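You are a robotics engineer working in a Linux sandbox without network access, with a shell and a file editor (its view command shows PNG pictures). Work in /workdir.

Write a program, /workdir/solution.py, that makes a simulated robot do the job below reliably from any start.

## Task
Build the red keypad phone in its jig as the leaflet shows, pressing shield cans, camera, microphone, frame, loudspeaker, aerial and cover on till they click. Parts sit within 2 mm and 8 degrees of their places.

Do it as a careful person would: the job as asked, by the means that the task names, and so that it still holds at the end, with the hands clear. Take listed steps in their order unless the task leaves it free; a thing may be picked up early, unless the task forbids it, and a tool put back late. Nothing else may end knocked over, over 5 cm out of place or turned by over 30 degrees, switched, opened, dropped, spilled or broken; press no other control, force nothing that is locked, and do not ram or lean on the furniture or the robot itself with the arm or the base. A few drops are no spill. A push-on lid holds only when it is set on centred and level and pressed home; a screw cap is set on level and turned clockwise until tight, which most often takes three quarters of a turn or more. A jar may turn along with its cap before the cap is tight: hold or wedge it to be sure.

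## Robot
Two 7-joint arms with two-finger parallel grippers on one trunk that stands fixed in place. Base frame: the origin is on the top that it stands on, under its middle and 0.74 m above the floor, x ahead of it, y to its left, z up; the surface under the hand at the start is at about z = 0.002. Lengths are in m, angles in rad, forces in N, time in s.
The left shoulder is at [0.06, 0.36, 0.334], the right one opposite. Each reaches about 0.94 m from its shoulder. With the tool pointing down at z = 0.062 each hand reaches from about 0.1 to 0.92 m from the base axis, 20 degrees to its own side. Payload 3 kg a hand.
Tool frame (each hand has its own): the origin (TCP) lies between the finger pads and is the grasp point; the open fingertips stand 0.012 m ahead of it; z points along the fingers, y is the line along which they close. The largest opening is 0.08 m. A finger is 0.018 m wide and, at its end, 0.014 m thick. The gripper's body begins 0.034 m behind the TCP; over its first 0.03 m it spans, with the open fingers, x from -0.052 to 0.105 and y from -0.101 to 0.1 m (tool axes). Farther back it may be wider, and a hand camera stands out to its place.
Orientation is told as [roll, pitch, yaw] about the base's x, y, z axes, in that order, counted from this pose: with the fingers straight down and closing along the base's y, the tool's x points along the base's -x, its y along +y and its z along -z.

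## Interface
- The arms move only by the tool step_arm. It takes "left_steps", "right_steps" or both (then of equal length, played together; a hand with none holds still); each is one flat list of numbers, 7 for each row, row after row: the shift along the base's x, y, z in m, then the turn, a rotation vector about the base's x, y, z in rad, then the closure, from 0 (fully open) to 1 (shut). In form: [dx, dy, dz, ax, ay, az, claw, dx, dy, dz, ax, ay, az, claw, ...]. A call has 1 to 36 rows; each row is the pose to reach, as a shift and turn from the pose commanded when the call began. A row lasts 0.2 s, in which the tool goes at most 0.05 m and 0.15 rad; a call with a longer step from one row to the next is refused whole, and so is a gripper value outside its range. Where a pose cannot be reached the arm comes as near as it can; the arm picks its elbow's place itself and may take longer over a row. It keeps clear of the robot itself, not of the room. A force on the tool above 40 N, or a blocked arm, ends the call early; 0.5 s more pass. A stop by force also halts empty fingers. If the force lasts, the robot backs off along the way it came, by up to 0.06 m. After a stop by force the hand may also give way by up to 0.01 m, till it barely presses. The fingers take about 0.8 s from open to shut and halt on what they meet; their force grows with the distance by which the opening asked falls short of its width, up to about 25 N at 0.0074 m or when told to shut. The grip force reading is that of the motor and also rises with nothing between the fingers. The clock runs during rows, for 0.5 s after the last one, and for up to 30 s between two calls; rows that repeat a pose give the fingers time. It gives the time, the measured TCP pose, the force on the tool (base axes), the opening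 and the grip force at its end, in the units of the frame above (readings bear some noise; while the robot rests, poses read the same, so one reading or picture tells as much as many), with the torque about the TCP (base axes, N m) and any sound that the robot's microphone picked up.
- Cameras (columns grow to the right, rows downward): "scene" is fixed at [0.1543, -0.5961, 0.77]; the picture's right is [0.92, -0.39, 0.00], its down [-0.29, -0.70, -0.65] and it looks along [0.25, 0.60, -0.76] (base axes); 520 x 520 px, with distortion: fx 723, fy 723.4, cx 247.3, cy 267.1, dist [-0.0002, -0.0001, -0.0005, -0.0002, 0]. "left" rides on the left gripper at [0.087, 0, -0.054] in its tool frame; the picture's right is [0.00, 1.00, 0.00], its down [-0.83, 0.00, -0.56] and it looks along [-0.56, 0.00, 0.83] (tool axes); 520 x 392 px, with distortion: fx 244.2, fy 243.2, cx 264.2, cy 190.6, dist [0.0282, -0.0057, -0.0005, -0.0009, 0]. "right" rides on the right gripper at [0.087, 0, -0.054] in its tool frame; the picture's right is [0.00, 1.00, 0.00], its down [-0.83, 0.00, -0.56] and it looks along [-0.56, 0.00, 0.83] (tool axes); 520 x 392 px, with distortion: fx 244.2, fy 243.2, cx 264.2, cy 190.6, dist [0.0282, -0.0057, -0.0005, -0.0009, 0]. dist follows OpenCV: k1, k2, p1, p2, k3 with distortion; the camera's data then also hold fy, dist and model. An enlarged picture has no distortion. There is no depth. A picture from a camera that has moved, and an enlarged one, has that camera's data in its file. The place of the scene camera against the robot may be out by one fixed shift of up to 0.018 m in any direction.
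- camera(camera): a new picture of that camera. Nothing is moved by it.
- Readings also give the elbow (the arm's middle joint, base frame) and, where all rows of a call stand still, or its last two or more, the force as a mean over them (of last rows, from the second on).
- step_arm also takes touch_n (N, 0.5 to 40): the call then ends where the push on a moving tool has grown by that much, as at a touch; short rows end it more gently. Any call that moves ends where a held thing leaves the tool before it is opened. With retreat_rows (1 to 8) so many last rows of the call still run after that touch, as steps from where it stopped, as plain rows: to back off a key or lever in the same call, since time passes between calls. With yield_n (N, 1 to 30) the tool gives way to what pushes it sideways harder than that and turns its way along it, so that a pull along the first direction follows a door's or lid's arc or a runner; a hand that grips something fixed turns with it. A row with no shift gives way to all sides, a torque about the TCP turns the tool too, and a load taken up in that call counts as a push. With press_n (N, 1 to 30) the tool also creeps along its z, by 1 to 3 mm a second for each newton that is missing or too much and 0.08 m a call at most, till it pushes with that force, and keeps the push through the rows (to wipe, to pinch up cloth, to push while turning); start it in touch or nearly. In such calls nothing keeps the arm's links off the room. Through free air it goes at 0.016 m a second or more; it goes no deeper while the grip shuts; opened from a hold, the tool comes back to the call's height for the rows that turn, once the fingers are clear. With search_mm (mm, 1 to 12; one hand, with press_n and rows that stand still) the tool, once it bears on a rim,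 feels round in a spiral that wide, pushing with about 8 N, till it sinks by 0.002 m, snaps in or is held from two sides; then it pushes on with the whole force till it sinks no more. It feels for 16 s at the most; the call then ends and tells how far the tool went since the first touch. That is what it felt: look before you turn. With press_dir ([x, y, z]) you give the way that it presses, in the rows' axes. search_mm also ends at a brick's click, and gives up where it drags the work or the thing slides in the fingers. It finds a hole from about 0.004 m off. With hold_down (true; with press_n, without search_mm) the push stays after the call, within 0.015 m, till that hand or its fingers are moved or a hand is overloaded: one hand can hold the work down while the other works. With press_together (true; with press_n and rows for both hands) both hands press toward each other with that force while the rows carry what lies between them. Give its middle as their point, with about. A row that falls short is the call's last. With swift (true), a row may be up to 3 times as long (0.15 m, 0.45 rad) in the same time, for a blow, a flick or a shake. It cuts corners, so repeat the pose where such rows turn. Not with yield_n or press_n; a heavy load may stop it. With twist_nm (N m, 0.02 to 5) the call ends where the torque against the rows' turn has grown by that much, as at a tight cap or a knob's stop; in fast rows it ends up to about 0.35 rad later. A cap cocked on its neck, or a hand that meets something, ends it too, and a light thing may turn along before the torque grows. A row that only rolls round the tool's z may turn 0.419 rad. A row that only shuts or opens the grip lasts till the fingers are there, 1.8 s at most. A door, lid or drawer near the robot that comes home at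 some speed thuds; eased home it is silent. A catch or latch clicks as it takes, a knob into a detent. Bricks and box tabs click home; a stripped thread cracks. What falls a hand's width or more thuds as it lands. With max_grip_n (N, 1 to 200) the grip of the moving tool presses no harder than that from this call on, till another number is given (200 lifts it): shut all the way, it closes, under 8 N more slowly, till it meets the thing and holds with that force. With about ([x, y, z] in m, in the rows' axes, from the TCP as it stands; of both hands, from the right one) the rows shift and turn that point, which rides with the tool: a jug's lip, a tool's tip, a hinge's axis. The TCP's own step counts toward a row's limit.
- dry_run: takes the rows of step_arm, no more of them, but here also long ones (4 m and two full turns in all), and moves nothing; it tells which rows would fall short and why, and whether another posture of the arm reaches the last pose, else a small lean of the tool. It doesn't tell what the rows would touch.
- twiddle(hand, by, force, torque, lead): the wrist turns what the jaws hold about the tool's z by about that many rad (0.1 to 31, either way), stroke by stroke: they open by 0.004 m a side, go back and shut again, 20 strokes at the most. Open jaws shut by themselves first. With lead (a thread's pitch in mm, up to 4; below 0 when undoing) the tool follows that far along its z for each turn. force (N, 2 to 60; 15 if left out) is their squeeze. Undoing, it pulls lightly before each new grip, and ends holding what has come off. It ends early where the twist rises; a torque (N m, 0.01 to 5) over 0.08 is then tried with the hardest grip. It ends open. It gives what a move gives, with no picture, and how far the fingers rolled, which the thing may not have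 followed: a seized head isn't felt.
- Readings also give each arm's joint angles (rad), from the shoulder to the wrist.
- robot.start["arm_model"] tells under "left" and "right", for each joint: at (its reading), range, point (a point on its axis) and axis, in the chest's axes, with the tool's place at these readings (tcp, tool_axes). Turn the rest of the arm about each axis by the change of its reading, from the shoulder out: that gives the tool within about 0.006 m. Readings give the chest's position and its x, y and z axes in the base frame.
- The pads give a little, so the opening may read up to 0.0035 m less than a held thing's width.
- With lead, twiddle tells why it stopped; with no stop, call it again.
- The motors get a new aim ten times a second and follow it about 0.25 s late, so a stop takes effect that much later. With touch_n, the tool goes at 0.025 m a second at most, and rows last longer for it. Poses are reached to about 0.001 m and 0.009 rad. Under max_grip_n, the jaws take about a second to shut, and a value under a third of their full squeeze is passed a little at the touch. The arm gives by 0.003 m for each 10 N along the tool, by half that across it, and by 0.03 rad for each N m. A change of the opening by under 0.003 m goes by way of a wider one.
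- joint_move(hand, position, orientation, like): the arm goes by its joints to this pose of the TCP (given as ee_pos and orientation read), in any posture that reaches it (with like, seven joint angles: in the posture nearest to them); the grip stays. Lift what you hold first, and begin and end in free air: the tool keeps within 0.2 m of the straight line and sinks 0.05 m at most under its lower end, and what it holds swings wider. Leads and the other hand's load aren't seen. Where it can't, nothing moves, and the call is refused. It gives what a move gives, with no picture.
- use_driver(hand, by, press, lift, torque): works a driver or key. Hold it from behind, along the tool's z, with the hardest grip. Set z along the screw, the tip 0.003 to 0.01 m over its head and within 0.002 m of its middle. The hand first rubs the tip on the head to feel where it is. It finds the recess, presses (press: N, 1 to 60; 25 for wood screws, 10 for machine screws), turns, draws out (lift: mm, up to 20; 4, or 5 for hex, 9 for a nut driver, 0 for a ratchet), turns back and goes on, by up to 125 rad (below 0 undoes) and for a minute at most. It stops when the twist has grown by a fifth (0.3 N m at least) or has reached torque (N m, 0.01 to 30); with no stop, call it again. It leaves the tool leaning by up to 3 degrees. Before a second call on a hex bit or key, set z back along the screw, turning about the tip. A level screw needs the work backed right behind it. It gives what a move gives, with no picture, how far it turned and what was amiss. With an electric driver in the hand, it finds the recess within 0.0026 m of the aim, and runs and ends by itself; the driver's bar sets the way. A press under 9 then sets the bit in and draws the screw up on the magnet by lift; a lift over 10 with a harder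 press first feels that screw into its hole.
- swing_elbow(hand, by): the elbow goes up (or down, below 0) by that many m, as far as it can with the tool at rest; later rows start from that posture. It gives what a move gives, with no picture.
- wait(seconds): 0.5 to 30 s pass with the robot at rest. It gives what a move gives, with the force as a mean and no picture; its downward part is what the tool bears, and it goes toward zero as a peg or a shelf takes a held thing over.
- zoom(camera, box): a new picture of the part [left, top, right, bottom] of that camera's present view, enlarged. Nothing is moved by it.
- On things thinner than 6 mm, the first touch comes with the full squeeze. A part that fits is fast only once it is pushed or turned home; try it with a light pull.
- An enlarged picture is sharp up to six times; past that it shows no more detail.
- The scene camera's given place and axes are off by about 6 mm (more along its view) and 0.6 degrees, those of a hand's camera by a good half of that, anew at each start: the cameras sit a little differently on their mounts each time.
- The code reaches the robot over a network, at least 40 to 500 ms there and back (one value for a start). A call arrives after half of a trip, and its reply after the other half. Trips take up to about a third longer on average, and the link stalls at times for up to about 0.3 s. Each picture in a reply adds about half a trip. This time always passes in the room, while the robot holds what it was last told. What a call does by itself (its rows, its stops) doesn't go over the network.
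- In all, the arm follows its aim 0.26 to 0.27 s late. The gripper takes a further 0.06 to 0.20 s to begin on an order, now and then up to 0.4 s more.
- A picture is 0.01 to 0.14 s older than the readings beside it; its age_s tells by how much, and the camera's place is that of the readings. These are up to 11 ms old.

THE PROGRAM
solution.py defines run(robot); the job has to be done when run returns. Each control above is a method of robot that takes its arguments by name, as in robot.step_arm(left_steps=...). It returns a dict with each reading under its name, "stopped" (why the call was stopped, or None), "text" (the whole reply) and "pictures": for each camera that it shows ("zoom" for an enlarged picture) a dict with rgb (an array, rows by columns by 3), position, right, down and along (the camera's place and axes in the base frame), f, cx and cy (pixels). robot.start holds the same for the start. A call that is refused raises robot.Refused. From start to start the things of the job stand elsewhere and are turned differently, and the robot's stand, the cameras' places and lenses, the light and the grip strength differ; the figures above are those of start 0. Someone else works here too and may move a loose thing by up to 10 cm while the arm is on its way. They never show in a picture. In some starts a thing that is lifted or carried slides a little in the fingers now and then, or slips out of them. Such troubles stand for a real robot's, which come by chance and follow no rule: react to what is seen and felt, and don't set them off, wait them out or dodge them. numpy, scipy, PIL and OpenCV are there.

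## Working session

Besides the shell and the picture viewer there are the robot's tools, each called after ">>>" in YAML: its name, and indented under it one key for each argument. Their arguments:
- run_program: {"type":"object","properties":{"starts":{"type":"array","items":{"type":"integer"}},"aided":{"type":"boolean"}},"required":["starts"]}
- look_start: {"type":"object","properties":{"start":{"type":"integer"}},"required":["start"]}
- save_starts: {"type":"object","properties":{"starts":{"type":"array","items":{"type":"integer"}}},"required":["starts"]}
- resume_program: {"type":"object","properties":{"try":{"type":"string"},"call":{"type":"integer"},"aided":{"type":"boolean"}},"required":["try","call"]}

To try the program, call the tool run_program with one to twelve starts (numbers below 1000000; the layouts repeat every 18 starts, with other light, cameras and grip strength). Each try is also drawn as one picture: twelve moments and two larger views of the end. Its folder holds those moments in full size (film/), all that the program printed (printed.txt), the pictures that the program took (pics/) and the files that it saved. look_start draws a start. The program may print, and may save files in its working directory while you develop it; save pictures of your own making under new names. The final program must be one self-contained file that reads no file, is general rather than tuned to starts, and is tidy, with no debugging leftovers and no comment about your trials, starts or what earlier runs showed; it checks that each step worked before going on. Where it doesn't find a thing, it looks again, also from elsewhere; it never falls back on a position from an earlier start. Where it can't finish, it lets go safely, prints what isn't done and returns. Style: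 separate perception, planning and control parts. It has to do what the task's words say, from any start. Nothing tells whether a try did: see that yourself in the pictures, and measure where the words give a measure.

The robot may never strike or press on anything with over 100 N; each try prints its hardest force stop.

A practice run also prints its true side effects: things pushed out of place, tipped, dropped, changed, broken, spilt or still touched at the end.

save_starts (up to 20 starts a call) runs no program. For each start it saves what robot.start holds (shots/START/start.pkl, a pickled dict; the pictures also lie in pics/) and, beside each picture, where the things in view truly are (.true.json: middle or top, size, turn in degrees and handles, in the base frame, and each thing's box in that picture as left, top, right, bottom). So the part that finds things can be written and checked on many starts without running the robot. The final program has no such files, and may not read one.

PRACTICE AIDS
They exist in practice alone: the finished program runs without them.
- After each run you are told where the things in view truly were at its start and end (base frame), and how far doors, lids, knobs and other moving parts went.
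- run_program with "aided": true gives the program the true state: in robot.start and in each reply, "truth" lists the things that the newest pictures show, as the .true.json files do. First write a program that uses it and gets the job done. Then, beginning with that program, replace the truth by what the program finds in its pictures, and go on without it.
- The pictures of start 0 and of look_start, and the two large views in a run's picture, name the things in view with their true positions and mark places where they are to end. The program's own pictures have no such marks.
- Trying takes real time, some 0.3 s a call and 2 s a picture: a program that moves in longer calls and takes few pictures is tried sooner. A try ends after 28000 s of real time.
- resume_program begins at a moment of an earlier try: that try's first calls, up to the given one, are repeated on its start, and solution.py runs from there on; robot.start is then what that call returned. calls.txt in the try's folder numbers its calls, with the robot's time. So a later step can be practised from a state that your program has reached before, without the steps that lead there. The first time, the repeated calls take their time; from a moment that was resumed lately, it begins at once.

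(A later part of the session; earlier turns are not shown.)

>>> run_program:
  starts: [0,1,2,3,5,6,7,8,9]
  aided: true

```text
start 0: the program ran to its end; ended at 26 s after 42 calls; force stops 0; side effects: none; picture: runs/026_start0/film.png
truly, at the start (base frame, m): front shell middle [0.536, 0.316, 0.006], turned -115.0 degrees; keypad middle [0.234, 0.167, 0.015], turned -111.0 degrees; display middle [0.267, 0.24, 0.015], turned -118.0 degrees; earpiece middle [0.33, -0.062, 0.015], turned -91.0 degrees; circuit board middle [0.3, 0.315, 0.015], turned -112.0 degrees; vibration motor middle [0.282, -0.153, 0.015], turned -91.0 degrees; earphone jack middle [0.281, -0.197, 0.016], turned -91.0 degrees; torch module middle [0.236, -0.058, 0.016], turned -91.0 degrees; sim card middle [0.233, -0.184, 0.013], turned -91.0 degrees; phone battery middle [0.421, -0.309, 0.006], turned 176.0 degrees; large shield can middle [0.353, -0.278, 0.003], turned -134.0 degrees; small shield can middle [0.328, -0.156, 0.012], turned -91.0 degrees; phone camera middle [0.327, -0.198, 0.016], turned -91.0 degrees; microphone middle [0.284, -0.057, 0.014], turned -91.0 degrees; inner frame middle [0.44, 0.156, 0.005], turned -2.0 degrees; round loudspeaker middle [0.283, -0.103, 0.016], turned -91.0 degrees
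truly, at the end (base frame, m): front shell middle [0.536, 0.316, 0.006], turned -115.0 degrees; earpiece middle [0.33, -0.062, 0.015], turned -91.0 degrees; vibration motor middle [0.282, -0.153, 0.015], turned -91.0 degrees; earphone jack middle [0.281, -0.197, 0.016], turned -91.0 degrees; torch module middle [0.236, -0.058, 0.016], turned -91.0 degrees; sim card middle [0.233, -0.184, 0.013], turned -91.0 degrees; phone battery middle [0.421, -0.309, 0.006], turned 176.0 degrees; large shield can middle [0.353, -0.278, 0.003], turned -134.0 degrees; small shield can middle [0.328, -0.156, 0.012], turned -91.0 degrees; phone camera middle [0.327, -0.198, 0.016], turned -91.0 degrees; microphone middle [0.284, -0.057, 0.014], turned -91.0 degrees; inner frame middle [0.44, 0.156, 0.005], turned -2.0 degrees; round loudspeaker middle [0.283, -0.103, 0.016], turned -91.0 degrees; aerial middle [0.235, -0.12, 0.015], turned -91.0 degrees; back cover middle [0.447, -0.096, 0.008], turned -39.0 degrees; pillar middle [0.395, -0.445, 0.086], turned -90.0 degrees
l jig [0.89, 0.72] 316.21 21.11 2.00 yaw 90.2 tilt 0.0 0.5371324816641764 0.9665789008140564
l l l r r

start 1: the program ran to its end; ended at 25 s after 42 calls; force stops 0; side effects: none; picture: runs/026_start1/film.png
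truly, at the start (base frame, m): front shell middle [0.519, 0.313, 0.006], turned 101.0 degrees; keypad middle [0.148, 0.08, 0.015], turned -116.0 degrees; display middle [0.188, 0.15, 0.014], turned -123.0 degrees; earpiece middle [0.356, -0.1, 0.015], turned -89.0 degrees; circuit board middle [0.228, 0.222, 0.015], turned -117.0 degrees; vibration motor middle [0.311, -0.193, 0.015], turned -89.0 degrees; earphone jack middle [0.311, -0.237, 0.016], turned -89.0 degrees; torch module middle [0.262, -0.099, 0.016], turned -89.0 degrees; sim card middle [0.261, -0.226, 0.016], turned -87.0 degrees; phone battery middle [0.144, -0.097, 0.004], turned 80.0 degrees; large shield can middle [0.246, -0.237, 0.01], turned 130.0 degrees; small shield can middle [0.357, -0.194, 0.012], turned -89.0 degrees; phone camera middle [0.357, -0.236, 0.016], turned -89.0 degrees; inner frame middle [0.453, 0.111, 0.005], turned 149.0 degrees; round loudspeaker middle [0.31, -0.143, 0.016], turned -89.0 degrees; aerial middle [0.262, -0.161, 0.015], turned -89.0 degrees
truly, at the end (base frame, m): front shell middle [0.519, 0.313, 0.006], turned 101.0 degrees; keypad middle [0.148, 0.08, 0.015], turned -116.0 degrees; display middle [0.188, 0.15, 0.014], turned -123.0 degrees; earpiece middle [0.356, -0.1, 0.015], turned -89.0 degrees; circuit board middle [0.228, 0.222, 0.015], turned -117.0 degrees; vibration motor middle [0.311, -0.193, 0.015], turned -89.0 degrees; earphone jack middle [0.311, -0.237, 0.016], turned -89.0 degrees; torch module middle [0.262, -0.099, 0.016], turned -89.0 degrees; sim card middle [0.261, -0.226, 0.016], turned -87.0 degrees; phone battery middle [0.144, -0.097, 0.004], turned 80.0 degrees; large shield can middle [0.246, -0.237, 0.01], turned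 130.0 degrees; small shield can middle [0.357, -0.194, 0.012], turned -89.0 degrees; phone camera middle [0.357, -0.236, 0.016], turned -89.0 degrees; microphone middle [0.31, -0.097, 0.014], turned -89.0 degrees; inner frame middle [0.453, 0.111, 0.005], turned 149.0 degrees; round loudspeaker middle [0.31, -0.143, 0.016], turned -89.0 degrees
l jig [0.92, 0.69] 313.48 16.75 2.00 yaw 90.1 tilt 0.0 0.9455588278882152 0.9912146925926208
l l l r r

start 2: the program ran to its end; ended at 26 s after 42 calls; force stops 0; side effects: none; picture: runs/026_start2/film.png
truly, at the start (base frame, m): front shell middle [0.45, 0.524, 0.004], turned 90.0 degrees; keypad middle [0.308, 0.24, 0.015], turned -87.0 degrees; display middle [0.308, 0.32, 0.015], turned -94.0 degrees; earpiece middle [0.291, 0.003, 0.015], turned -91.0 degrees; circuit board middle [0.308, 0.402, 0.015], turned -88.0 degrees; vibration motor middle [0.243, -0.088, 0.015], turned -91.0 degrees; earphone jack middle [0.243, -0.132, 0.016], turned -91.0 degrees; torch module middle [0.197, 0.006, 0.016], turned -91.0 degrees; sim card middle [0.195, -0.12, 0.013], turned -91.0 degrees; phone battery middle [0.405, -0.091, 0.006], turned 70.0 degrees; large shield can middle [0.375, 0.2, 0.006], turned 179.0 degrees; small shield can middle [0.289, -0.091, 0.012], turned -91.0 degrees; phone camera middle [0.289, -0.133, 0.016], turned -91.0 degrees; inner frame middle [0.443, 0.187, 0.005], turned -15.0 degrees; round loudspeaker middle [0.244, -0.039, 0.016], turned -91.0 degrees; aerial middle [0.196, -0.056, 0.015], turned -91.0 degrees
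truly, at the end (base frame, m): front shell middle [0.45, 0.524, 0.004], turned 90.0 degrees; keypad middle [0.308, 0.24, 0.015], turned -87.0 degrees; display middle [0.308, 0.32, 0.015], turned -94.0 degrees; earpiece middle [0.291, 0.003, 0.015], turned -91.0 degrees; circuit board middle [0.308, 0.402, 0.015], turned -88.0 degrees; vibration motor middle [0.243, -0.088, 0.015], turned -91.0 degrees; earphone jack middle [0.243, -0.132, 0.016], turned -91.0 degrees; torch module middle [0.197, 0.006, 0.016], turned -91.0 degrees; sim card middle [0.195, -0.12, 0.013], turned -91.0 degrees; phone battery middle [0.405, -0.091, 0.006], turned 70.0 degrees; large shield can middle [0.375, 0.2, 0.006], turned 179.0 degrees; small shield can middle [0.289, -0.091, 0.012], turned -91.0 degrees; phone camera middle [0.289, -0.133, 0.016], turned -91.0 degrees; inner frame middle [0.443, 0.187, 0.005], turned -15.0 degrees; round loudspeaker middle [0.244, -0.039, 0.016], turned -91.0 degrees; aerial middle [0.196, -0.056, 0.015], turned -91.0 degrees
l jig [0.84, 0.8] 312.83 118.35 2.00 yaw 90.3 tilt 0.0 0.7238762309657715 0.9767524003982544
l l l r r

start 3: the program ran to its end; ended at 30 s after 42 calls; force stops 0; side effects: none; picture: runs/026_start3/film.png
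truly, at the start (base frame, m): front shell middle [0.453, 0.383, 0.006], turned 11.0 degrees; keypad middle [0.282, 0.15, 0.015], turned -60.0 degrees; display middle [0.245, 0.221, 0.015], turned -67.0 degrees; earpiece middle [0.302, -0.124, 0.015], turned -85.0 degrees; circuit board middle [0.208, 0.294, 0.015], turned -61.0 degrees; vibration motor middle [0.264, -0.22, 0.015], turned -85.0 degrees; earphone jack middle [0.267, -0.263, 0.016], turned -85.0 degrees; torch module middle [0.208, -0.13, 0.016], turned -85.0 degrees; sim card middle [0.218, -0.255, 0.013], turned -85.0 degrees; phone battery middle [0.152, -0.051, 0.004], turned 109.0 degrees; large shield can middle [0.473, 0.095, 0.007], turned -105.0 degrees; small shield can middle [0.31, -0.218, 0.012], turned -85.0 degrees; phone camera middle [0.313, -0.26, 0.016], turned -85.0 degrees; microphone middle [0.256, -0.124, 0.014], turned -85.0 degrees; inner frame middle [0.469, 0.106, 0.005], turned -3.0 degrees; round loudspeaker middle [0.26, -0.17, 0.016], turned -85.0 degrees
truly, at the end (base frame, m): front shell middle [0.453, 0.383, 0.006], turned 11.0 degrees; keypad middle [0.282, 0.15, 0.015], turned -60.0 degrees; earpiece middle [0.302, -0.124, 0.015], turned -85.0 degrees; vibration motor middle [0.264, -0.22, 0.015], turned -85.0 degrees; earphone jack middle [0.267, -0.263, 0.016], turned -85.0 degrees; torch module middle [0.208, -0.13, 0.016], turned -85.0 degrees; sim card middle [0.218, -0.255, 0.013], turned -85.0 degrees; large shield can middle [0.473, 0.095, 0.007], turned -105.0 degrees; small shield can middle [0.31, -0.218, 0.012], turned -85.0 degrees; phone camera middle [0.313, -0.26, 0.016], turned -85.0 degrees; microphone middle [0.256, -0.124, 0.014], turned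 -85.0 degrees; inner frame middle [0.469, 0.106, 0.005], turned -3.0 degrees; round loudspeaker middle [0.26, -0.17, 0.016], turned -85.0 degrees; aerial middle [0.213, -0.192, 0.015], turned -85.0 degrees; back cover middle [0.395, -0.175, 0.008], turned -6.0 degrees; pillar middle [0.395, -0.445, 0.086], turned -90.0 degrees
l jig [0.93, 0.68] 312.95 20.53 2.00 yaw 90.2 tilt 0.0 0.9257157846107607 0.9914844632148743
l l l r r

start 5: the program ran to its end; ended at 33 s after 42 calls; force stops 0; side effects: none; picture: runs/026_start5/film.png
truly, at the start (base frame, m): front shell middle [0.429, 0.303, 0.006], turned 15.0 degrees; keypad middle [0.242, 0.151, 0.015], turned -78.0 degrees; display middle [0.23, 0.23, 0.015], turned -85.0 degrees; earpiece middle [0.33, -0.128, 0.015], turned -88.0 degrees; circuit board middle [0.218, 0.311, 0.015], turned -79.0 degrees; vibration motor middle [0.288, -0.222, 0.015], turned -88.0 degrees; earphone jack middle [0.289, -0.265, 0.016], turned -88.0 degrees; torch module middle [0.236, -0.13, 0.016], turned -88.0 degrees; sim card middle [0.241, -0.256, 0.013], turned -88.0 degrees; phone battery middle [0.43, -0.266, 0.006], turned -170.0 degrees; large shield can middle [0.318, 0.12, 0.006], turned -166.0 degrees; small shield can middle [0.334, -0.222, 0.012], turned -88.0 degrees; phone camera middle [0.335, -0.264, 0.016], turned -88.0 degrees; microphone middle [0.284, -0.126, 0.014], turned -88.0 degrees; inner frame middle [0.44, 0.125, 0.005], turned -19.0 degrees; round loudspeaker middle [0.286, -0.172, 0.016], turned -88.0 degrees
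truly, at the end (base frame, m): front shell middle [0.429, 0.303, 0.006], turned 15.0 degrees; keypad middle [0.242, 0.151, 0.015], turned -78.0 degrees; display middle [0.23, 0.23, 0.015], turned -85.0 degrees; earpiece middle [0.33, -0.128, 0.015], turned -88.0 degrees; circuit board middle [0.218, 0.311, 0.015], turned -79.0 degrees; vibration motor middle [0.288, -0.222, 0.015], turned -88.0 degrees; earphone jack middle [0.289, -0.265, 0.016], turned -88.0 degrees; torch module middle [0.236, -0.13, 0.016], turned -88.0 degrees; sim card middle [0.241, -0.256, 0.013], turned -88.0 degrees; phone battery middle [0.43, -0.266, 0.006], turned -170.0 degrees; large shield can middle [0.318, 0.12, 0.006], turned -166.0 degrees; small shield can middle [0.334, -0.222, 0.012], turned -88.0 degrees; phone camera middle [0.335, -0.264, 0.016], turned -88.0 degrees; microphone middle [0.284, -0.126, 0.014], turned -88.0 degrees; inner frame middle [0.44, 0.125, 0.005], turned -19.0 degrees; round loudspeaker middle [0.286, -0.172, 0.016], turned -88.0 degrees
l jig [0.87, 0.6] 313.00 17.77 2.00 yaw 90.1 tilt 0.0 0.5909885115826639 0.9669250249862671
l l l r r

start 6: the program ran to its end; ended at 30 s after 42 calls; force stops 0; side effects: none; picture: runs/026_start6/film.png
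truly, at the start (base frame, m): front shell middle [0.448, 0.298, 0.006], turned 145.0 degrees; keypad middle [0.279, 0.132, 0.015], turned -85.0 degrees; display middle [0.276, 0.212, 0.015], turned -92.0 degrees; earpiece middle [0.301, -0.118, 0.015], turned -88.0 degrees; circuit board middle [0.272, 0.294, 0.015], turned -86.0 degrees; vibration motor middle [0.257, -0.211, 0.015], turned -88.0 degrees; earphone jack middle [0.259, -0.255, 0.016], turned -88.0 degrees; torch module middle [0.207, -0.119, 0.016], turned -88.0 degrees; sim card middle [0.21, -0.245, 0.013], turned -88.0 degrees; phone battery middle [0.188, 0.0, 0.005], turned -140.0 degrees; large shield can middle [0.353, 0.184, 0.006], turned -15.0 degrees; small shield can middle [0.303, -0.212, 0.012], turned -88.0 degrees; phone camera middle [0.305, -0.254, 0.016], turned -88.0 degrees; inner frame middle [0.422, 0.127, 0.005], turned 7.0 degrees; round loudspeaker middle [0.256, -0.161, 0.016], turned -88.0 degrees; aerial middle [0.208, -0.181, 0.015], turned -88.0 degrees
truly, at the end (base frame, m): front shell middle [0.448, 0.298, 0.006], turned 145.0 degrees; keypad middle [0.279, 0.132, 0.015], turned -85.0 degrees; display middle [0.276, 0.212, 0.015], turned -92.0 degrees; earpiece middle [0.301, -0.118, 0.015], turned -88.0 degrees; circuit board middle [0.272, 0.294, 0.015], turned -86.0 degrees; vibration motor middle [0.257, -0.211, 0.015], turned -88.0 degrees; earphone jack middle [0.259, -0.255, 0.016], turned -88.0 degrees; sim card middle [0.21, -0.245, 0.013], turned -88.0 degrees; phone battery middle [0.188, 0.0, 0.005], turned -140.0 degrees; large shield can middle [0.353, 0.184, 0.006], turned -15.0 degrees; small shield can middle [0.303, -0.212, 0.012], turned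 -88.0 degrees; phone camera middle [0.305, -0.254, 0.016], turned -88.0 degrees; inner frame middle [0.422, 0.127, 0.005], turned 7.0 degrees; round loudspeaker middle [0.256, -0.161, 0.016], turned -88.0 degrees; aerial middle [0.208, -0.181, 0.015], turned -88.0 degrees; back cover middle [0.427, -0.059, 0.008], turned -28.0 degrees
l jig [0.96, 0.64] 317.52 19.20 2.00 yaw 89.9 tilt 0.0 0.5503647166366098 0.9807078242301941
l l l r r

start 7: the program ran to its end; ended at 28 s after 41 calls; force stops 0; side effects: none; picture: runs/026_start7/film.png
truly, at the start (base frame, m): front shell middle [0.423, 0.701, 0.006], turned 90.0 degrees; display middle [0.205, 0.594, 0.015], turned -120.0 degrees; earpiece middle [0.364, 0.31, 0.015], turned -100.0 degrees; circuit board middle [0.241, 0.668, 0.015], turned -114.0 degrees; vibration motor middle [0.303, 0.227, 0.015], turned -100.0 degrees; earphone jack middle [0.295, 0.184, 0.016], turned -100.0 degrees; torch module middle [0.272, 0.328, 0.016], turned -100.0 degrees; sim card middle [0.25, 0.204, 0.013], turned -100.0 degrees; phone battery middle [0.438, 0.218, 0.006], turned 12.0 degrees; large shield can middle [0.142, 0.276, 0.001], turned 36.0 degrees; small shield can middle [0.348, 0.217, 0.012], turned -100.0 degrees; phone camera middle [0.341, 0.176, 0.016], turned -100.0 degrees; microphone middle [0.319, 0.322, 0.014], turned -100.0 degrees; inner frame middle [0.382, 0.562, 0.005], turned 15.0 degrees; round loudspeaker middle [0.311, 0.276, 0.016], turned -100.0 degrees; aerial middle [0.261, 0.267, 0.015], turned -100.0 degrees
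truly, at the end (base frame, m): front shell middle [0.423, 0.701, 0.006], turned 90.0 degrees; keypad middle [0.169, 0.523, 0.015], turned -113.0 degrees; display middle [0.205, 0.594, 0.015], turned -120.0 degrees; earpiece middle [0.364, 0.31, 0.015], turned -100.0 degrees; circuit board middle [0.241, 0.668, 0.015], turned -114.0 degrees; vibration motor middle [0.303, 0.227, 0.015], turned -100.0 degrees; earphone jack middle [0.295, 0.184, 0.016], turned -100.0 degrees; torch module middle [0.272, 0.328, 0.016], turned -100.0 degrees; sim card middle [0.25, 0.204, 0.013], turned -100.0 degrees; phone battery middle [0.438, 0.218, 0.006], turned 12.0 degrees; large shield can middle [0.142, 0.276, 0.001], turned 36.0 degrees; small shield can middle [0.348, 0.217, 0.012], turned -100.0 degrees; phone camera middle [0.341, 0.176, 0.016], turned -100.0 degrees; microphone middle [0.319, 0.322, 0.014], turned -100.0 degrees; inner frame middle [0.382, 0.562, 0.005], turned 15.0 degrees; round loudspeaker middle [0.311, 0.276, 0.016], turned -100.0 degrees
l jig [0.97, 0.58] 315.25 416.09 2.00 yaw 90.2 tilt 0.0 0.890597932169104 0.9851389527320862
l l l l l

start 8: the program ran to its end; ended at 40 s after 42 calls; force stops 0; side effects: none; picture: runs/026_start8/film.png
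truly, at the start (base frame, m): front shell middle [0.418, 0.218, 0.006], turned -159.0 degrees; keypad middle [0.249, 0.145, 0.015], turned -77.0 degrees; display middle [0.235, 0.223, 0.015], turned -84.0 degrees; earpiece middle [0.322, -0.087, 0.015], turned -89.0 degrees; circuit board middle [0.221, 0.304, 0.015], turned -78.0 degrees; vibration motor middle [0.277, -0.179, 0.015], turned -89.0 degrees; earphone jack middle [0.277, -0.223, 0.016], turned -89.0 degrees; torch module middle [0.228, -0.085, 0.016], turned -89.0 degrees; sim card middle [0.229, -0.211, 0.013], turned -89.0 degrees; phone battery middle [0.429, -0.207, 0.006], turned -78.0 degrees; large shield can middle [0.189, 0.149, 0.007], turned -142.0 degrees; small shield can middle [0.323, -0.18, 0.012], turned -89.0 degrees; phone camera middle [0.323, -0.222, 0.016], turned -89.0 degrees; inner frame middle [0.446, -0.096, 0.005], turned 7.0 degrees; round loudspeaker middle [0.277, -0.129, 0.016], turned -89.0 degrees; aerial middle [0.229, -0.147, 0.015], turned -89.0 degrees
truly, at the end (base frame, m): front shell middle [0.418, 0.218, 0.006], turned -159.0 degrees; keypad middle [0.249, 0.145, 0.015], turned -77.0 degrees; display middle [0.235, 0.223, 0.015], turned -84.0 degrees; earpiece middle [0.322, -0.087, 0.015], turned -89.0 degrees; circuit board middle [0.221, 0.304, 0.015], turned -78.0 degrees; vibration motor middle [0.277, -0.179, 0.015], turned -89.0 degrees; earphone jack middle [0.277, -0.223, 0.016], turned -89.0 degrees; torch module middle [0.228, -0.085, 0.016], turned -89.0 degrees; sim card middle [0.229, -0.211, 0.013], turned -89.0 degrees; phone battery middle [0.429, -0.207, 0.006], turned -78.0 degrees; large shield can middle [0.189, 0.149, 0.007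], turned -142.0 degrees; small shield can middle [0.323, -0.18, 0.012], turned -89.0 degrees; phone camera middle [0.323, -0.222, 0.016], turned -89.0 degrees; microphone middle [0.276, -0.083, 0.014], turned -89.0 degrees; inner frame middle [0.446, -0.096, 0.005], turned 7.0 degrees; round loudspeaker middle [0.277, -0.129, 0.016], turned -89.0 degrees
l jig [0.94, 0.72] 316.55 20.59 2.00 yaw 89.9 tilt 0.0 0.8926391692308877 0.9925901293754578
l l l r r

start 9: the program ran to its end; ended at 34 s after 42 calls; force stops 0; side effects: none; picture: runs/026_start9/film.png
truly, at the start (base frame, m): front shell middle [0.509, 0.274, 0.006], turned 5.0 degrees; keypad middle [0.323, 0.146, 0.015], turned -73.0 degrees; display middle [0.304, 0.224, 0.015], turned -80.0 degrees; earpiece middle [0.227, -0.076, 0.015], turned -54.0 degrees; circuit board middle [0.284, 0.303, 0.015], turned -74.0 degrees; vibration motor middle [0.243, -0.177, 0.015], turned -54.0 degrees; earphone jack middle [0.269, -0.213, 0.016], turned -54.0 degrees; torch module middle [0.149, -0.129, 0.016], turned -54.0 degrees; sim card middle [0.223, -0.231, 0.013], turned -54.0 degrees; phone battery middle [0.394, -0.245, 0.006], turned 41.0 degrees; large shield can middle [0.496, 0.057, 0.01], turned -57.0 degrees; small shield can middle [0.282, -0.152, 0.012], turned -54.0 degrees; phone camera middle [0.306, -0.186, 0.016], turned -54.0 degrees; inner frame middle [0.485, 0.099, 0.005], turned -5.0 degrees; round loudspeaker middle [0.214, -0.137, 0.016], turned -54.0 degrees; aerial middle [0.186, -0.179, 0.015], turned -54.0 degrees
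truly, at the end (base frame, m): front shell middle [0.509, 0.274, 0.006], turned 5.0 degrees; keypad middle [0.323, 0.146, 0.015], turned -73.0 degrees; display middle [0.304, 0.224, 0.015], turned -80.0 degrees; earpiece middle [0.227, -0.076, 0.015], turned -54.0 degrees; circuit board middle [0.284, 0.303, 0.015], turned -74.0 degrees; vibration motor middle [0.243, -0.177, 0.015], turned -54.0 degrees; earphone jack middle [0.269, -0.213, 0.016], turned -54.0 degrees; torch module middle [0.149, -0.129, 0.016], turned -54.0 degrees; sim card middle [0.223, -0.231, 0.013], turned -54.0 degrees; phone battery middle [0.394, -0.245, 0.006], turned 41.0 degrees; large shield can middle [0.496, 0.057, 0.01], turned -57.0 degrees; small shield can middle [0.282, -0.152, 0.012], turned -54.0 degrees; phone camera middle [0.306, -0.186, 0.016], turned -54.0 degrees; inner frame middle [0.485, 0.099, 0.005], turned -5.0 degrees; round loudspeaker middle [0.214, -0.137, 0.016], turned -54.0 degrees; aerial middle [0.186, -0.179, 0.015], turned -54.0 degrees
l jig [0.96, 0.74] 316.31 19.12 2.00 yaw 89.9 tilt 0.0 0.9332556601080183 0.9903621673583984
l l l r r
```

>>> run_program:
  starts: [10,11,12,13,14,15,16,17]
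  aided: true

```text
start 10: the program ran to its end; ended at 40 s after 43 calls; force stops 0; side effects: none; picture: runs/027_start10/film.png
truly, at the start (base frame, m): front shell middle [0.547, 0.325, 0.006], turned 146.0 degrees; keypad middle [0.247, 0.14, 0.015], turned -80.0 degrees; display middle [0.238, 0.219, 0.015], turned -87.0 degrees; earpiece middle [0.364, -0.122, 0.015], turned -87.0 degrees; circuit board middle [0.228, 0.301, 0.015], turned -81.0 degrees; vibration motor middle [0.323, -0.217, 0.015], turned -87.0 degrees; earphone jack middle [0.325, -0.261, 0.016], turned -87.0 degrees; torch module middle [0.27, -0.125, 0.016], turned -87.0 degrees; sim card middle [0.277, -0.251, 0.013], turned -87.0 degrees; phone battery middle [0.151, -0.042, 0.004], turned -91.0 degrees; large shield can middle [0.134, -0.115, 0.001], turned 41.0 degrees; small shield can middle [0.369, -0.216, 0.012], turned -87.0 degrees; phone camera middle [0.371, -0.258, 0.016], turned -87.0 degrees; inner frame middle [0.396, 0.127, 0.005], turned -156.0 degrees; round loudspeaker middle [0.321, -0.167, 0.016], turned -87.0 degrees; aerial middle [0.274, -0.187, 0.015], turned -87.0 degrees
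truly, at the end (base frame, m): front shell middle [0.547, 0.325, 0.006], turned 146.0 degrees; keypad middle [0.247, 0.14, 0.015], turned -80.0 degrees; display middle [0.238, 0.219, 0.015], turned -87.0 degrees; earpiece middle [0.364, -0.122, 0.015], turned -87.0 degrees; circuit board middle [0.228, 0.301, 0.015], turned -81.0 degrees; vibration motor middle [0.323, -0.217, 0.015], turned -87.0 degrees; earphone jack middle [0.325, -0.261, 0.016], turned -87.0 degrees; torch module middle [0.27, -0.125, 0.016], turned -87.0 degrees; sim card middle [0.277, -0.251, 0.013], turned -87.0 degrees; phone battery middle [0.151, -0.042, 0.004], turned -91.0 degrees; large shield can middle [0.134, -0.115, 0.001], turned 41.0 degrees; small shield can middle [0.369, -0.216, 0.012], turned -87.0 degrees; phone camera middle [0.371, -0.258, 0.016], turned -87.0 degrees; microphone middle [0.318, -0.121, 0.014], turned -87.0 degrees; inner frame middle [0.396, 0.127, 0.005], turned -156.0 degrees; round loudspeaker middle [0.321, -0.167, 0.016], turned -87.0 degrees
r jig [0.88, 0.63] 314.43 20.93 2.00 yaw 89.8 tilt 0.0 0.549209437833946 0.9719399809837341
r l l r r

start 11: the program ran to its end; ended at 33 s after 42 calls; force stops 0; side effects: none; picture: runs/027_start11/film.png
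truly, at the start (base frame, m): front shell middle [0.484, 0.356, 0.006], turned -133.0 degrees; keypad middle [0.239, 0.184, 0.015], turned -103.0 degrees; display middle [0.261, 0.26, 0.015], turned -110.0 degrees; earpiece middle [0.318, -0.105, 0.015], turned -112.0 degrees; circuit board middle [0.284, 0.339, 0.015], turned -104.0 degrees; vibration motor middle [0.24, -0.172, 0.015], turned -112.0 degrees; earphone jack middle [0.224, -0.213, 0.016], turned -112.0 degrees; torch module middle [0.232, -0.067, 0.016], turned -112.0 degrees; phone battery middle [0.416, -0.224, 0.006], turned 123.0 degrees; large shield can middle [0.356, 0.06, 0.013], turned 72.0 degrees; small shield can middle [0.282, -0.192, 0.012], turned -112.0 degrees; phone camera middle [0.266, -0.231, 0.016], turned -112.0 degrees; microphone middle [0.277, -0.084, 0.014], turned -112.0 degrees; inner frame middle [0.427, 0.101, 0.005], turned 8.0 degrees; round loudspeaker middle [0.259, -0.126, 0.016], turned -112.0 degrees; aerial middle [0.208, -0.125, 0.015], turned -112.0 degrees
truly, at the end (base frame, m): front shell middle [0.484, 0.356, 0.006], turned -133.0 degrees; keypad middle [0.239, 0.184, 0.015], turned -103.0 degrees; display middle [0.261, 0.26, 0.015], turned -110.0 degrees; earpiece middle [0.318, -0.105, 0.015], turned -112.0 degrees; circuit board middle [0.284, 0.339, 0.015], turned -104.0 degrees; vibration motor middle [0.24, -0.172, 0.015], turned -112.0 degrees; earphone jack middle [0.224, -0.213, 0.016], turned -112.0 degrees; torch module middle [0.232, -0.067, 0.016], turned -112.0 degrees; phone battery middle [0.416, -0.224, 0.006], turned 123.0 degrees; large shield can middle [0.356, 0.06, 0.013], turned 72.0 degrees; small shield can middle [0.282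, -0.192, 0.012], turned -112.0 degrees; phone camera middle [0.266, -0.231, 0.016], turned -112.0 degrees; microphone middle [0.277, -0.084, 0.014], turned -112.0 degrees; inner frame middle [0.427, 0.101, 0.005], turned 8.0 degrees; round loudspeaker middle [0.259, -0.126, 0.016], turned -112.0 degrees; aerial middle [0.208, -0.125, 0.015], turned -112.0 degrees
l jig [0.91, 0.68] 308.62 19.01 2.00 yaw 90.2 tilt 0.0 0.5621612967341354 0.9726461172103882
l l l r r

start 12: the program ran to its end; ended at 26 s after 41 calls; force stops 0; side effects: none; picture: runs/027_start12/film.png
truly, at the start (base frame, m): front shell middle [0.437, 0.563, 0.006], turned 0.0 degrees; keypad middle [0.228, 0.466, 0.015], turned -81.0 degrees; earpiece middle [0.34, 0.245, 0.015], turned -86.0 degrees; circuit board middle [0.212, 0.627, 0.015], turned -82.0 degrees; vibration motor middle [0.3, 0.15, 0.015], turned -86.0 degrees; earphone jack middle [0.303, 0.106, 0.016], turned -86.0 degrees; torch module middle [0.246, 0.241, 0.016], turned -86.0 degrees; sim card middle [0.254, 0.115, 0.013], turned -86.0 degrees; phone battery middle [0.429, 0.096, 0.006], turned -30.0 degrees; large shield can middle [0.346, 0.367, 0.012], turned 102.0 degrees; small shield can middle [0.346, 0.151, 0.012], turned -86.0 degrees; phone camera middle [0.349, 0.109, 0.016], turned -86.0 degrees; microphone middle [0.294, 0.246, 0.014], turned -86.0 degrees; inner frame middle [0.435, 0.413, 0.005], turned -13.0 degrees; round loudspeaker middle [0.297, 0.2, 0.016], turned -86.0 degrees; aerial middle [0.25, 0.179, 0.015], turned -86.0 degrees
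truly, at the end (base frame, m): front shell middle [0.437, 0.563, 0.006], turned 0.0 degrees; keypad middle [0.228, 0.466, 0.015], turned -81.0 degrees; display middle [0.22, 0.546, 0.015], turned -88.0 degrees; earpiece middle [0.34, 0.245, 0.015], turned -86.0 degrees; circuit board middle [0.212, 0.627, 0.015], turned -82.0 degrees; vibration motor middle [0.3, 0.15, 0.015], turned -86.0 degrees; earphone jack middle [0.303, 0.106, 0.016], turned -86.0 degrees; torch module middle [0.246, 0.241, 0.016], turned -86.0 degrees; sim card middle [0.254, 0.115, 0.013], turned -86.0 degrees; phone battery middle [0.429, 0.096, 0.006], turned -30.0 degrees; large shield can middle [0.346, 0.367, 0.012], turned 102.0 degrees; small shield can middle [0.346, 0.151, 0.012], turned -86.0 degrees; phone camera middle [0.349, 0.109, 0.016], turned -86.0 degrees; microphone middle [0.294, 0.246, 0.014], turned -86.0 degrees; inner frame middle [0.435, 0.413, 0.005], turned -13.0 degrees; round loudspeaker middle [0.297, 0.2, 0.016], turned -86.0 degrees
l jig [0.86, 0.68] 312.96 319.31 2.00 yaw 89.6 tilt 0.0 0.7534153232361666 0.988906741142273
l l l l l

start 13: the program ran to its end; ended at 28 s after 42 calls; force stops 0; side effects: none; picture: runs/027_start13/film.png
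truly, at the start (base frame, m): front shell middle [0.489, 0.365, 0.006], turned 156.0 degrees; keypad middle [0.203, 0.137, 0.015], turned -120.0 degrees; display middle [0.246, 0.205, 0.015], turned -127.0 degrees; earpiece middle [0.35, -0.109, 0.015], turned -91.0 degrees; circuit board middle [0.29, 0.274, 0.015], turned -121.0 degrees; vibration motor middle [0.302, -0.2, 0.015], turned -91.0 degrees; earphone jack middle [0.301, -0.244, 0.016], turned -91.0 degrees; torch module middle [0.257, -0.105, 0.016], turned -91.0 degrees; sim card middle [0.253, -0.231, 0.013], turned -91.0 degrees; phone battery middle [0.118, -0.194, 0.004], turned 137.0 degrees; large shield can middle [0.482, -0.211, 0.003], turned 73.0 degrees; small shield can middle [0.348, -0.203, 0.012], turned -91.0 degrees; phone camera middle [0.347, -0.245, 0.016], turned -91.0 degrees; inner frame middle [0.454, 0.171, 0.005], turned -156.0 degrees; round loudspeaker middle [0.303, -0.15, 0.016], turned -91.0 degrees; aerial middle [0.255, -0.167, 0.015], turned -91.0 degrees
truly, at the end (base frame, m): front shell middle [0.489, 0.365, 0.006], turned 156.0 degrees; keypad middle [0.203, 0.137, 0.015], turned -120.0 degrees; display middle [0.246, 0.205, 0.015], turned -127.0 degrees; earpiece middle [0.35, -0.109, 0.015], turned -91.0 degrees; circuit board middle [0.29, 0.274, 0.015], turned -121.0 degrees; vibration motor middle [0.302, -0.2, 0.015], turned -91.0 degrees; earphone jack middle [0.301, -0.244, 0.016], turned -91.0 degrees; torch module middle [0.257, -0.105, 0.016], turned -91.0 degrees; sim card middle [0.253, -0.231, 0.013], turned -91.0 degrees; phone battery middle [0.118, -0.194, 0.004], turned 137.0 degrees; large shield can middle [0.482, -0.211, 0.003],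 turned 73.0 degrees; small shield can middle [0.348, -0.203, 0.012], turned -91.0 degrees; phone camera middle [0.347, -0.245, 0.016], turned -91.0 degrees; microphone middle [0.305, -0.104, 0.014], turned -91.0 degrees; inner frame middle [0.454, 0.171, 0.005], turned -156.0 degrees; round loudspeaker middle [0.303, -0.15, 0.016], turned -91.0 degrees
l jig [0.88, 0.68] 318.86 19.49 2.00 yaw 90.2 tilt 0.0 0.5492580818464814 0.9694061279296875
l l l r r

start 14: the program ran to its end; ended at 34 s after 43 calls; force stops 0; side effects: none; picture: runs/027_start14/film.png
truly, at the start (base frame, m): front shell middle [0.492, 0.319, 0.006], turned -97.0 degrees; keypad middle [0.29, 0.162, 0.015], turned -58.0 degrees; display middle [0.251, 0.232, 0.015], turned -65.0 degrees; earpiece middle [0.292, -0.098, 0.015], turned -64.0 degrees; circuit board middle [0.211, 0.304, 0.015], turned -59.0 degrees; vibration motor middle [0.292, -0.201, 0.015], turned -64.0 degrees; earphone jack middle [0.311, -0.241, 0.016], turned -64.0 degrees; torch module middle [0.207, -0.138, 0.016], turned -64.0 degrees; sim card middle [0.262, -0.251, 0.013], turned -64.0 degrees; phone battery middle [0.464, -0.271, 0.006], turned 19.0 degrees; large shield can middle [0.254, -0.11, 0.011], turned 7.0 degrees; small shield can middle [0.334, -0.183, 0.012], turned -64.0 degrees; phone camera middle [0.352, -0.221, 0.016], turned -64.0 degrees; inner frame middle [0.473, 0.177, 0.005], turned 151.0 degrees; round loudspeaker middle [0.27, -0.156, 0.016], turned -64.0 degrees; aerial middle [0.234, -0.194, 0.015], turned -64.0 degrees
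truly, at the end (base frame, m): front shell middle [0.492, 0.319, 0.006], turned -97.0 degrees; keypad middle [0.29, 0.162, 0.015], turned -58.0 degrees; display middle [0.251, 0.232, 0.015], turned -65.0 degrees; earpiece middle [0.292, -0.098, 0.015], turned -64.0 degrees; circuit board middle [0.211, 0.304, 0.015], turned -59.0 degrees; vibration motor middle [0.292, -0.201, 0.015], turned -64.0 degrees; earphone jack middle [0.311, -0.241, 0.016], turned -64.0 degrees; torch module middle [0.207, -0.138, 0.016], turned -64.0 degrees; sim card middle [0.262, -0.251, 0.013], turned -64.0 degrees; phone battery middle [0.464, -0.271, 0.006], turned 19.0 degrees; large shield can middle [0.254, -0.11, 0.011], turned 7.0 degrees; small shield can middle [0.334, -0.183, 0.012], turned -64.0 degrees; phone camera middle [0.352, -0.221, 0.016], turned -64.0 degrees; inner frame middle [0.473, 0.177, 0.005], turned 151.0 degrees; round loudspeaker middle [0.27, -0.156, 0.016], turned -64.0 degrees; aerial middle [0.234, -0.194, 0.015], turned -64.0 degrees
r jig [0.95, 0.61] 312.05 18.45 2.00 yaw 90.4 tilt 0.0 0.7190049942566025 0.9701586365699768
r l l r r

start 15: the program ran to its end; ended at 25 s after 42 calls; force stops 0; side effects: none; picture: runs/027_start15/film.png
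truly, at the start (base frame, m): front shell middle [0.477, 0.355, 0.006], turned -90.0 degrees; keypad middle [0.276, 0.206, 0.015], turned -69.0 degrees; display middle [0.251, 0.282, 0.015], turned -76.0 degrees; earpiece middle [0.342, -0.071, 0.015], turned -85.0 degrees; circuit board middle [0.225, 0.36, 0.015], turned -70.0 degrees; earphone jack middle [0.307, -0.211, 0.016], turned -85.0 degrees; torch module middle [0.248, -0.077, 0.016], turned -85.0 degrees; sim card middle [0.258, -0.202, 0.013], turned -85.0 degrees; phone battery middle [0.117, -0.06, 0.004], turned 140.0 degrees; large shield can middle [0.395, -0.013, 0.01], turned -9.0 degrees; small shield can middle [0.349, -0.165, 0.012], turned -85.0 degrees; inner frame middle [0.408, 0.21, 0.005], turned -5.0 degrees; round loudspeaker middle [0.299, -0.117, 0.016], turned -85.0 degrees; aerial middle [0.253, -0.139, 0.015], turned -85.0 degrees; back cover middle [0.43, -0.012, 0.008], turned 4.0 degrees; leaflet middle [0.604, 0.042, 0.135], turned -91.0 degrees
truly, at the end (base frame, m): front shell middle [0.477, 0.355, 0.006], turned -90.0 degrees; keypad middle [0.276, 0.206, 0.015], turned -69.0 degrees; display middle [0.251, 0.282, 0.015], turned -76.0 degrees; earpiece middle [0.342, -0.071, 0.015], turned -85.0 degrees; circuit board middle [0.225, 0.36, 0.015], turned -70.0 degrees; vibration motor middle [0.303, -0.167, 0.015], turned -85.0 degrees; earphone jack middle [0.307, -0.211, 0.016], turned -85.0 degrees; torch module middle [0.248, -0.077, 0.016], turned -85.0 degrees; sim card middle [0.258, -0.202, 0.013], turned -85.0 degrees; phone battery middle [0.117, -0.06, 0.004], turned 140.0 degrees; large shield can middle [0.395, -0.013, 0.01], turned -9.0 degrees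; small shield can middle [0.349, -0.165, 0.012], turned -85.0 degrees; phone camera middle [0.353, -0.207, 0.016], turned -85.0 degrees; microphone middle [0.296, -0.071, 0.014], turned -85.0 degrees; inner frame middle [0.408, 0.21, 0.005], turned -5.0 degrees; round loudspeaker middle [0.299, -0.117, 0.016], turned -85.0 degrees
l jig [0.93, 0.68] 319.51 74.41 2.00 yaw 90.4 tilt 0.0 0.9392863587796448 0.9625219106674194
l l l r r

start 16: the program ran to its end; ended at 25 s after 42 calls; force stops 0; side effects: none; picture: runs/027_start16/film.png
truly, at the start (base frame, m): front shell middle [0.546, 0.376, 0.006], turned 118.0 degrees; keypad middle [0.218, 0.165, 0.015], turned -94.0 degrees; display middle [0.228, 0.244, 0.015], turned -101.0 degrees; earpiece middle [0.355, -0.022, 0.015], turned -89.0 degrees; circuit board middle [0.238, 0.325, 0.015], turned -95.0 degrees; vibration motor middle [0.311, -0.115, 0.015], turned -89.0 degrees; earphone jack middle [0.312, -0.159, 0.016], turned -89.0 degrees; torch module middle [0.261, -0.022, 0.016], turned -89.0 degrees; sim card middle [0.264, -0.148, 0.013], turned -89.0 degrees; phone battery middle [0.504, -0.202, 0.006], turned 2.0 degrees; large shield can middle [0.11, -0.054, 0.001], turned 110.0 degrees; small shield can middle [0.357, -0.116, 0.012], turned -89.0 degrees; phone camera middle [0.358, -0.158, 0.016], turned -89.0 degrees; inner frame middle [0.456, 0.187, 0.005], turned -23.0 degrees; round loudspeaker middle [0.31, -0.065, 0.016], turned -89.0 degrees; aerial middle [0.263, -0.084, 0.015], turned -89.0 degrees
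truly, at the end (base frame, m): front shell middle [0.546, 0.376, 0.006], turned 118.0 degrees; keypad middle [0.218, 0.165, 0.015], turned -94.0 degrees; display middle [0.228, 0.244, 0.015], turned -101.0 degrees; earpiece middle [0.355, -0.022, 0.015], turned -89.0 degrees; circuit board middle [0.238, 0.325, 0.015], turned -95.0 degrees; vibration motor middle [0.311, -0.115, 0.015], turned -89.0 degrees; earphone jack middle [0.312, -0.159, 0.016], turned -89.0 degrees; torch module middle [0.261, -0.022, 0.016], turned -89.0 degrees; sim card middle [0.264, -0.148, 0.013], turned -89.0 degrees; phone battery middle [0.504, -0.202, 0.006], turned 2.0 degrees; large shield can middle [0.11, -0.054, 0.001], turned 110.0 degrees; small shield can middle [0.357, -0.116, 0.012], turned -89.0 degrees; phone camera middle [0.358, -0.158, 0.016], turned -89.0 degrees; microphone middle [0.309, -0.019, 0.014], turned -89.0 degrees; inner frame middle [0.456, 0.187, 0.005], turned -23.0 degrees; round loudspeaker middle [0.31, -0.065, 0.016], turned -89.0 degrees
l jig [0.9, 0.71] 315.58 69.70 2.00 yaw 89.9 tilt 0.0 0.5053560250845381 0.9758163690567017
l l l r r

start 17: the program ran to its end; ended at 26 s after 42 calls; force stops 0; side effects: none; picture: runs/027_start17/film.png
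truly, at the start (base frame, m): front shell middle [0.481, 0.342, 0.006], turned -144.0 degrees; keypad middle [0.271, 0.149, 0.015], turned -79.0 degrees; display middle [0.261, 0.228, 0.015], turned -86.0 degrees; earpiece middle [0.319, -0.127, 0.015], turned -85.0 degrees; circuit board middle [0.249, 0.309, 0.015], turned -80.0 degrees; vibration motor middle [0.281, -0.223, 0.015], turned -85.0 degrees; earphone jack middle [0.285, -0.267, 0.016], turned -85.0 degrees; torch module middle [0.225, -0.133, 0.016], turned -85.0 degrees; sim card middle [0.236, -0.259, 0.013], turned -85.0 degrees; phone battery middle [0.414, -0.266, 0.006], turned 103.0 degrees; large shield can middle [0.397, -0.163, 0.003], turned 35.0 degrees; small shield can middle [0.327, -0.221, 0.012], turned -85.0 degrees; phone camera middle [0.331, -0.263, 0.016], turned -85.0 degrees; inner frame middle [0.426, 0.106, 0.005], turned 8.0 degrees; round loudspeaker middle [0.277, -0.173, 0.016], turned -85.0 degrees; aerial middle [0.231, -0.195, 0.015], turned -85.0 degrees
truly, at the end (base frame, m): front shell middle [0.481, 0.342, 0.006], turned -144.0 degrees; keypad middle [0.271, 0.149, 0.015], turned -79.0 degrees; display middle [0.261, 0.228, 0.015], turned -86.0 degrees; earpiece middle [0.319, -0.127, 0.015], turned -85.0 degrees; circuit board middle [0.249, 0.309, 0.015], turned -80.0 degrees; vibration motor middle [0.281, -0.223, 0.015], turned -85.0 degrees; earphone jack middle [0.285, -0.267, 0.016], turned -85.0 degrees; torch module middle [0.225, -0.133, 0.016], turned -85.0 degrees; sim card middle [0.236, -0.259, 0.013], turned -85.0 degrees; phone battery middle [0.414, -0.266, 0.006], turned 103.0 degrees; large shield can middle [0.397, -0.163, 0.003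], turned 35.0 degrees; small shield can middle [0.327, -0.221, 0.012], turned -85.0 degrees; phone camera middle [0.331, -0.263, 0.016], turned -85.0 degrees; microphone middle [0.273, -0.127, 0.014], turned -85.0 degrees; inner frame middle [0.426, 0.106, 0.005], turned 8.0 degrees; round loudspeaker middle [0.277, -0.173, 0.016], turned -85.0 degrees
l jig [0.88, 0.7] 313.64 20.20 2.00 yaw 90.2 tilt 0.0 0.653354581311119 0.9876341819763184
l l l r r
```

```bash
cd /workdir && mkdir -p surveys && for k in $(seq 0 17); do f=$(ls runs/02[567]_start$k/survey.pkl 2>/dev/null | tail -1); cp $f surveys/$k.pkl; done; ls surveys | wc -l
```

```text
18
```

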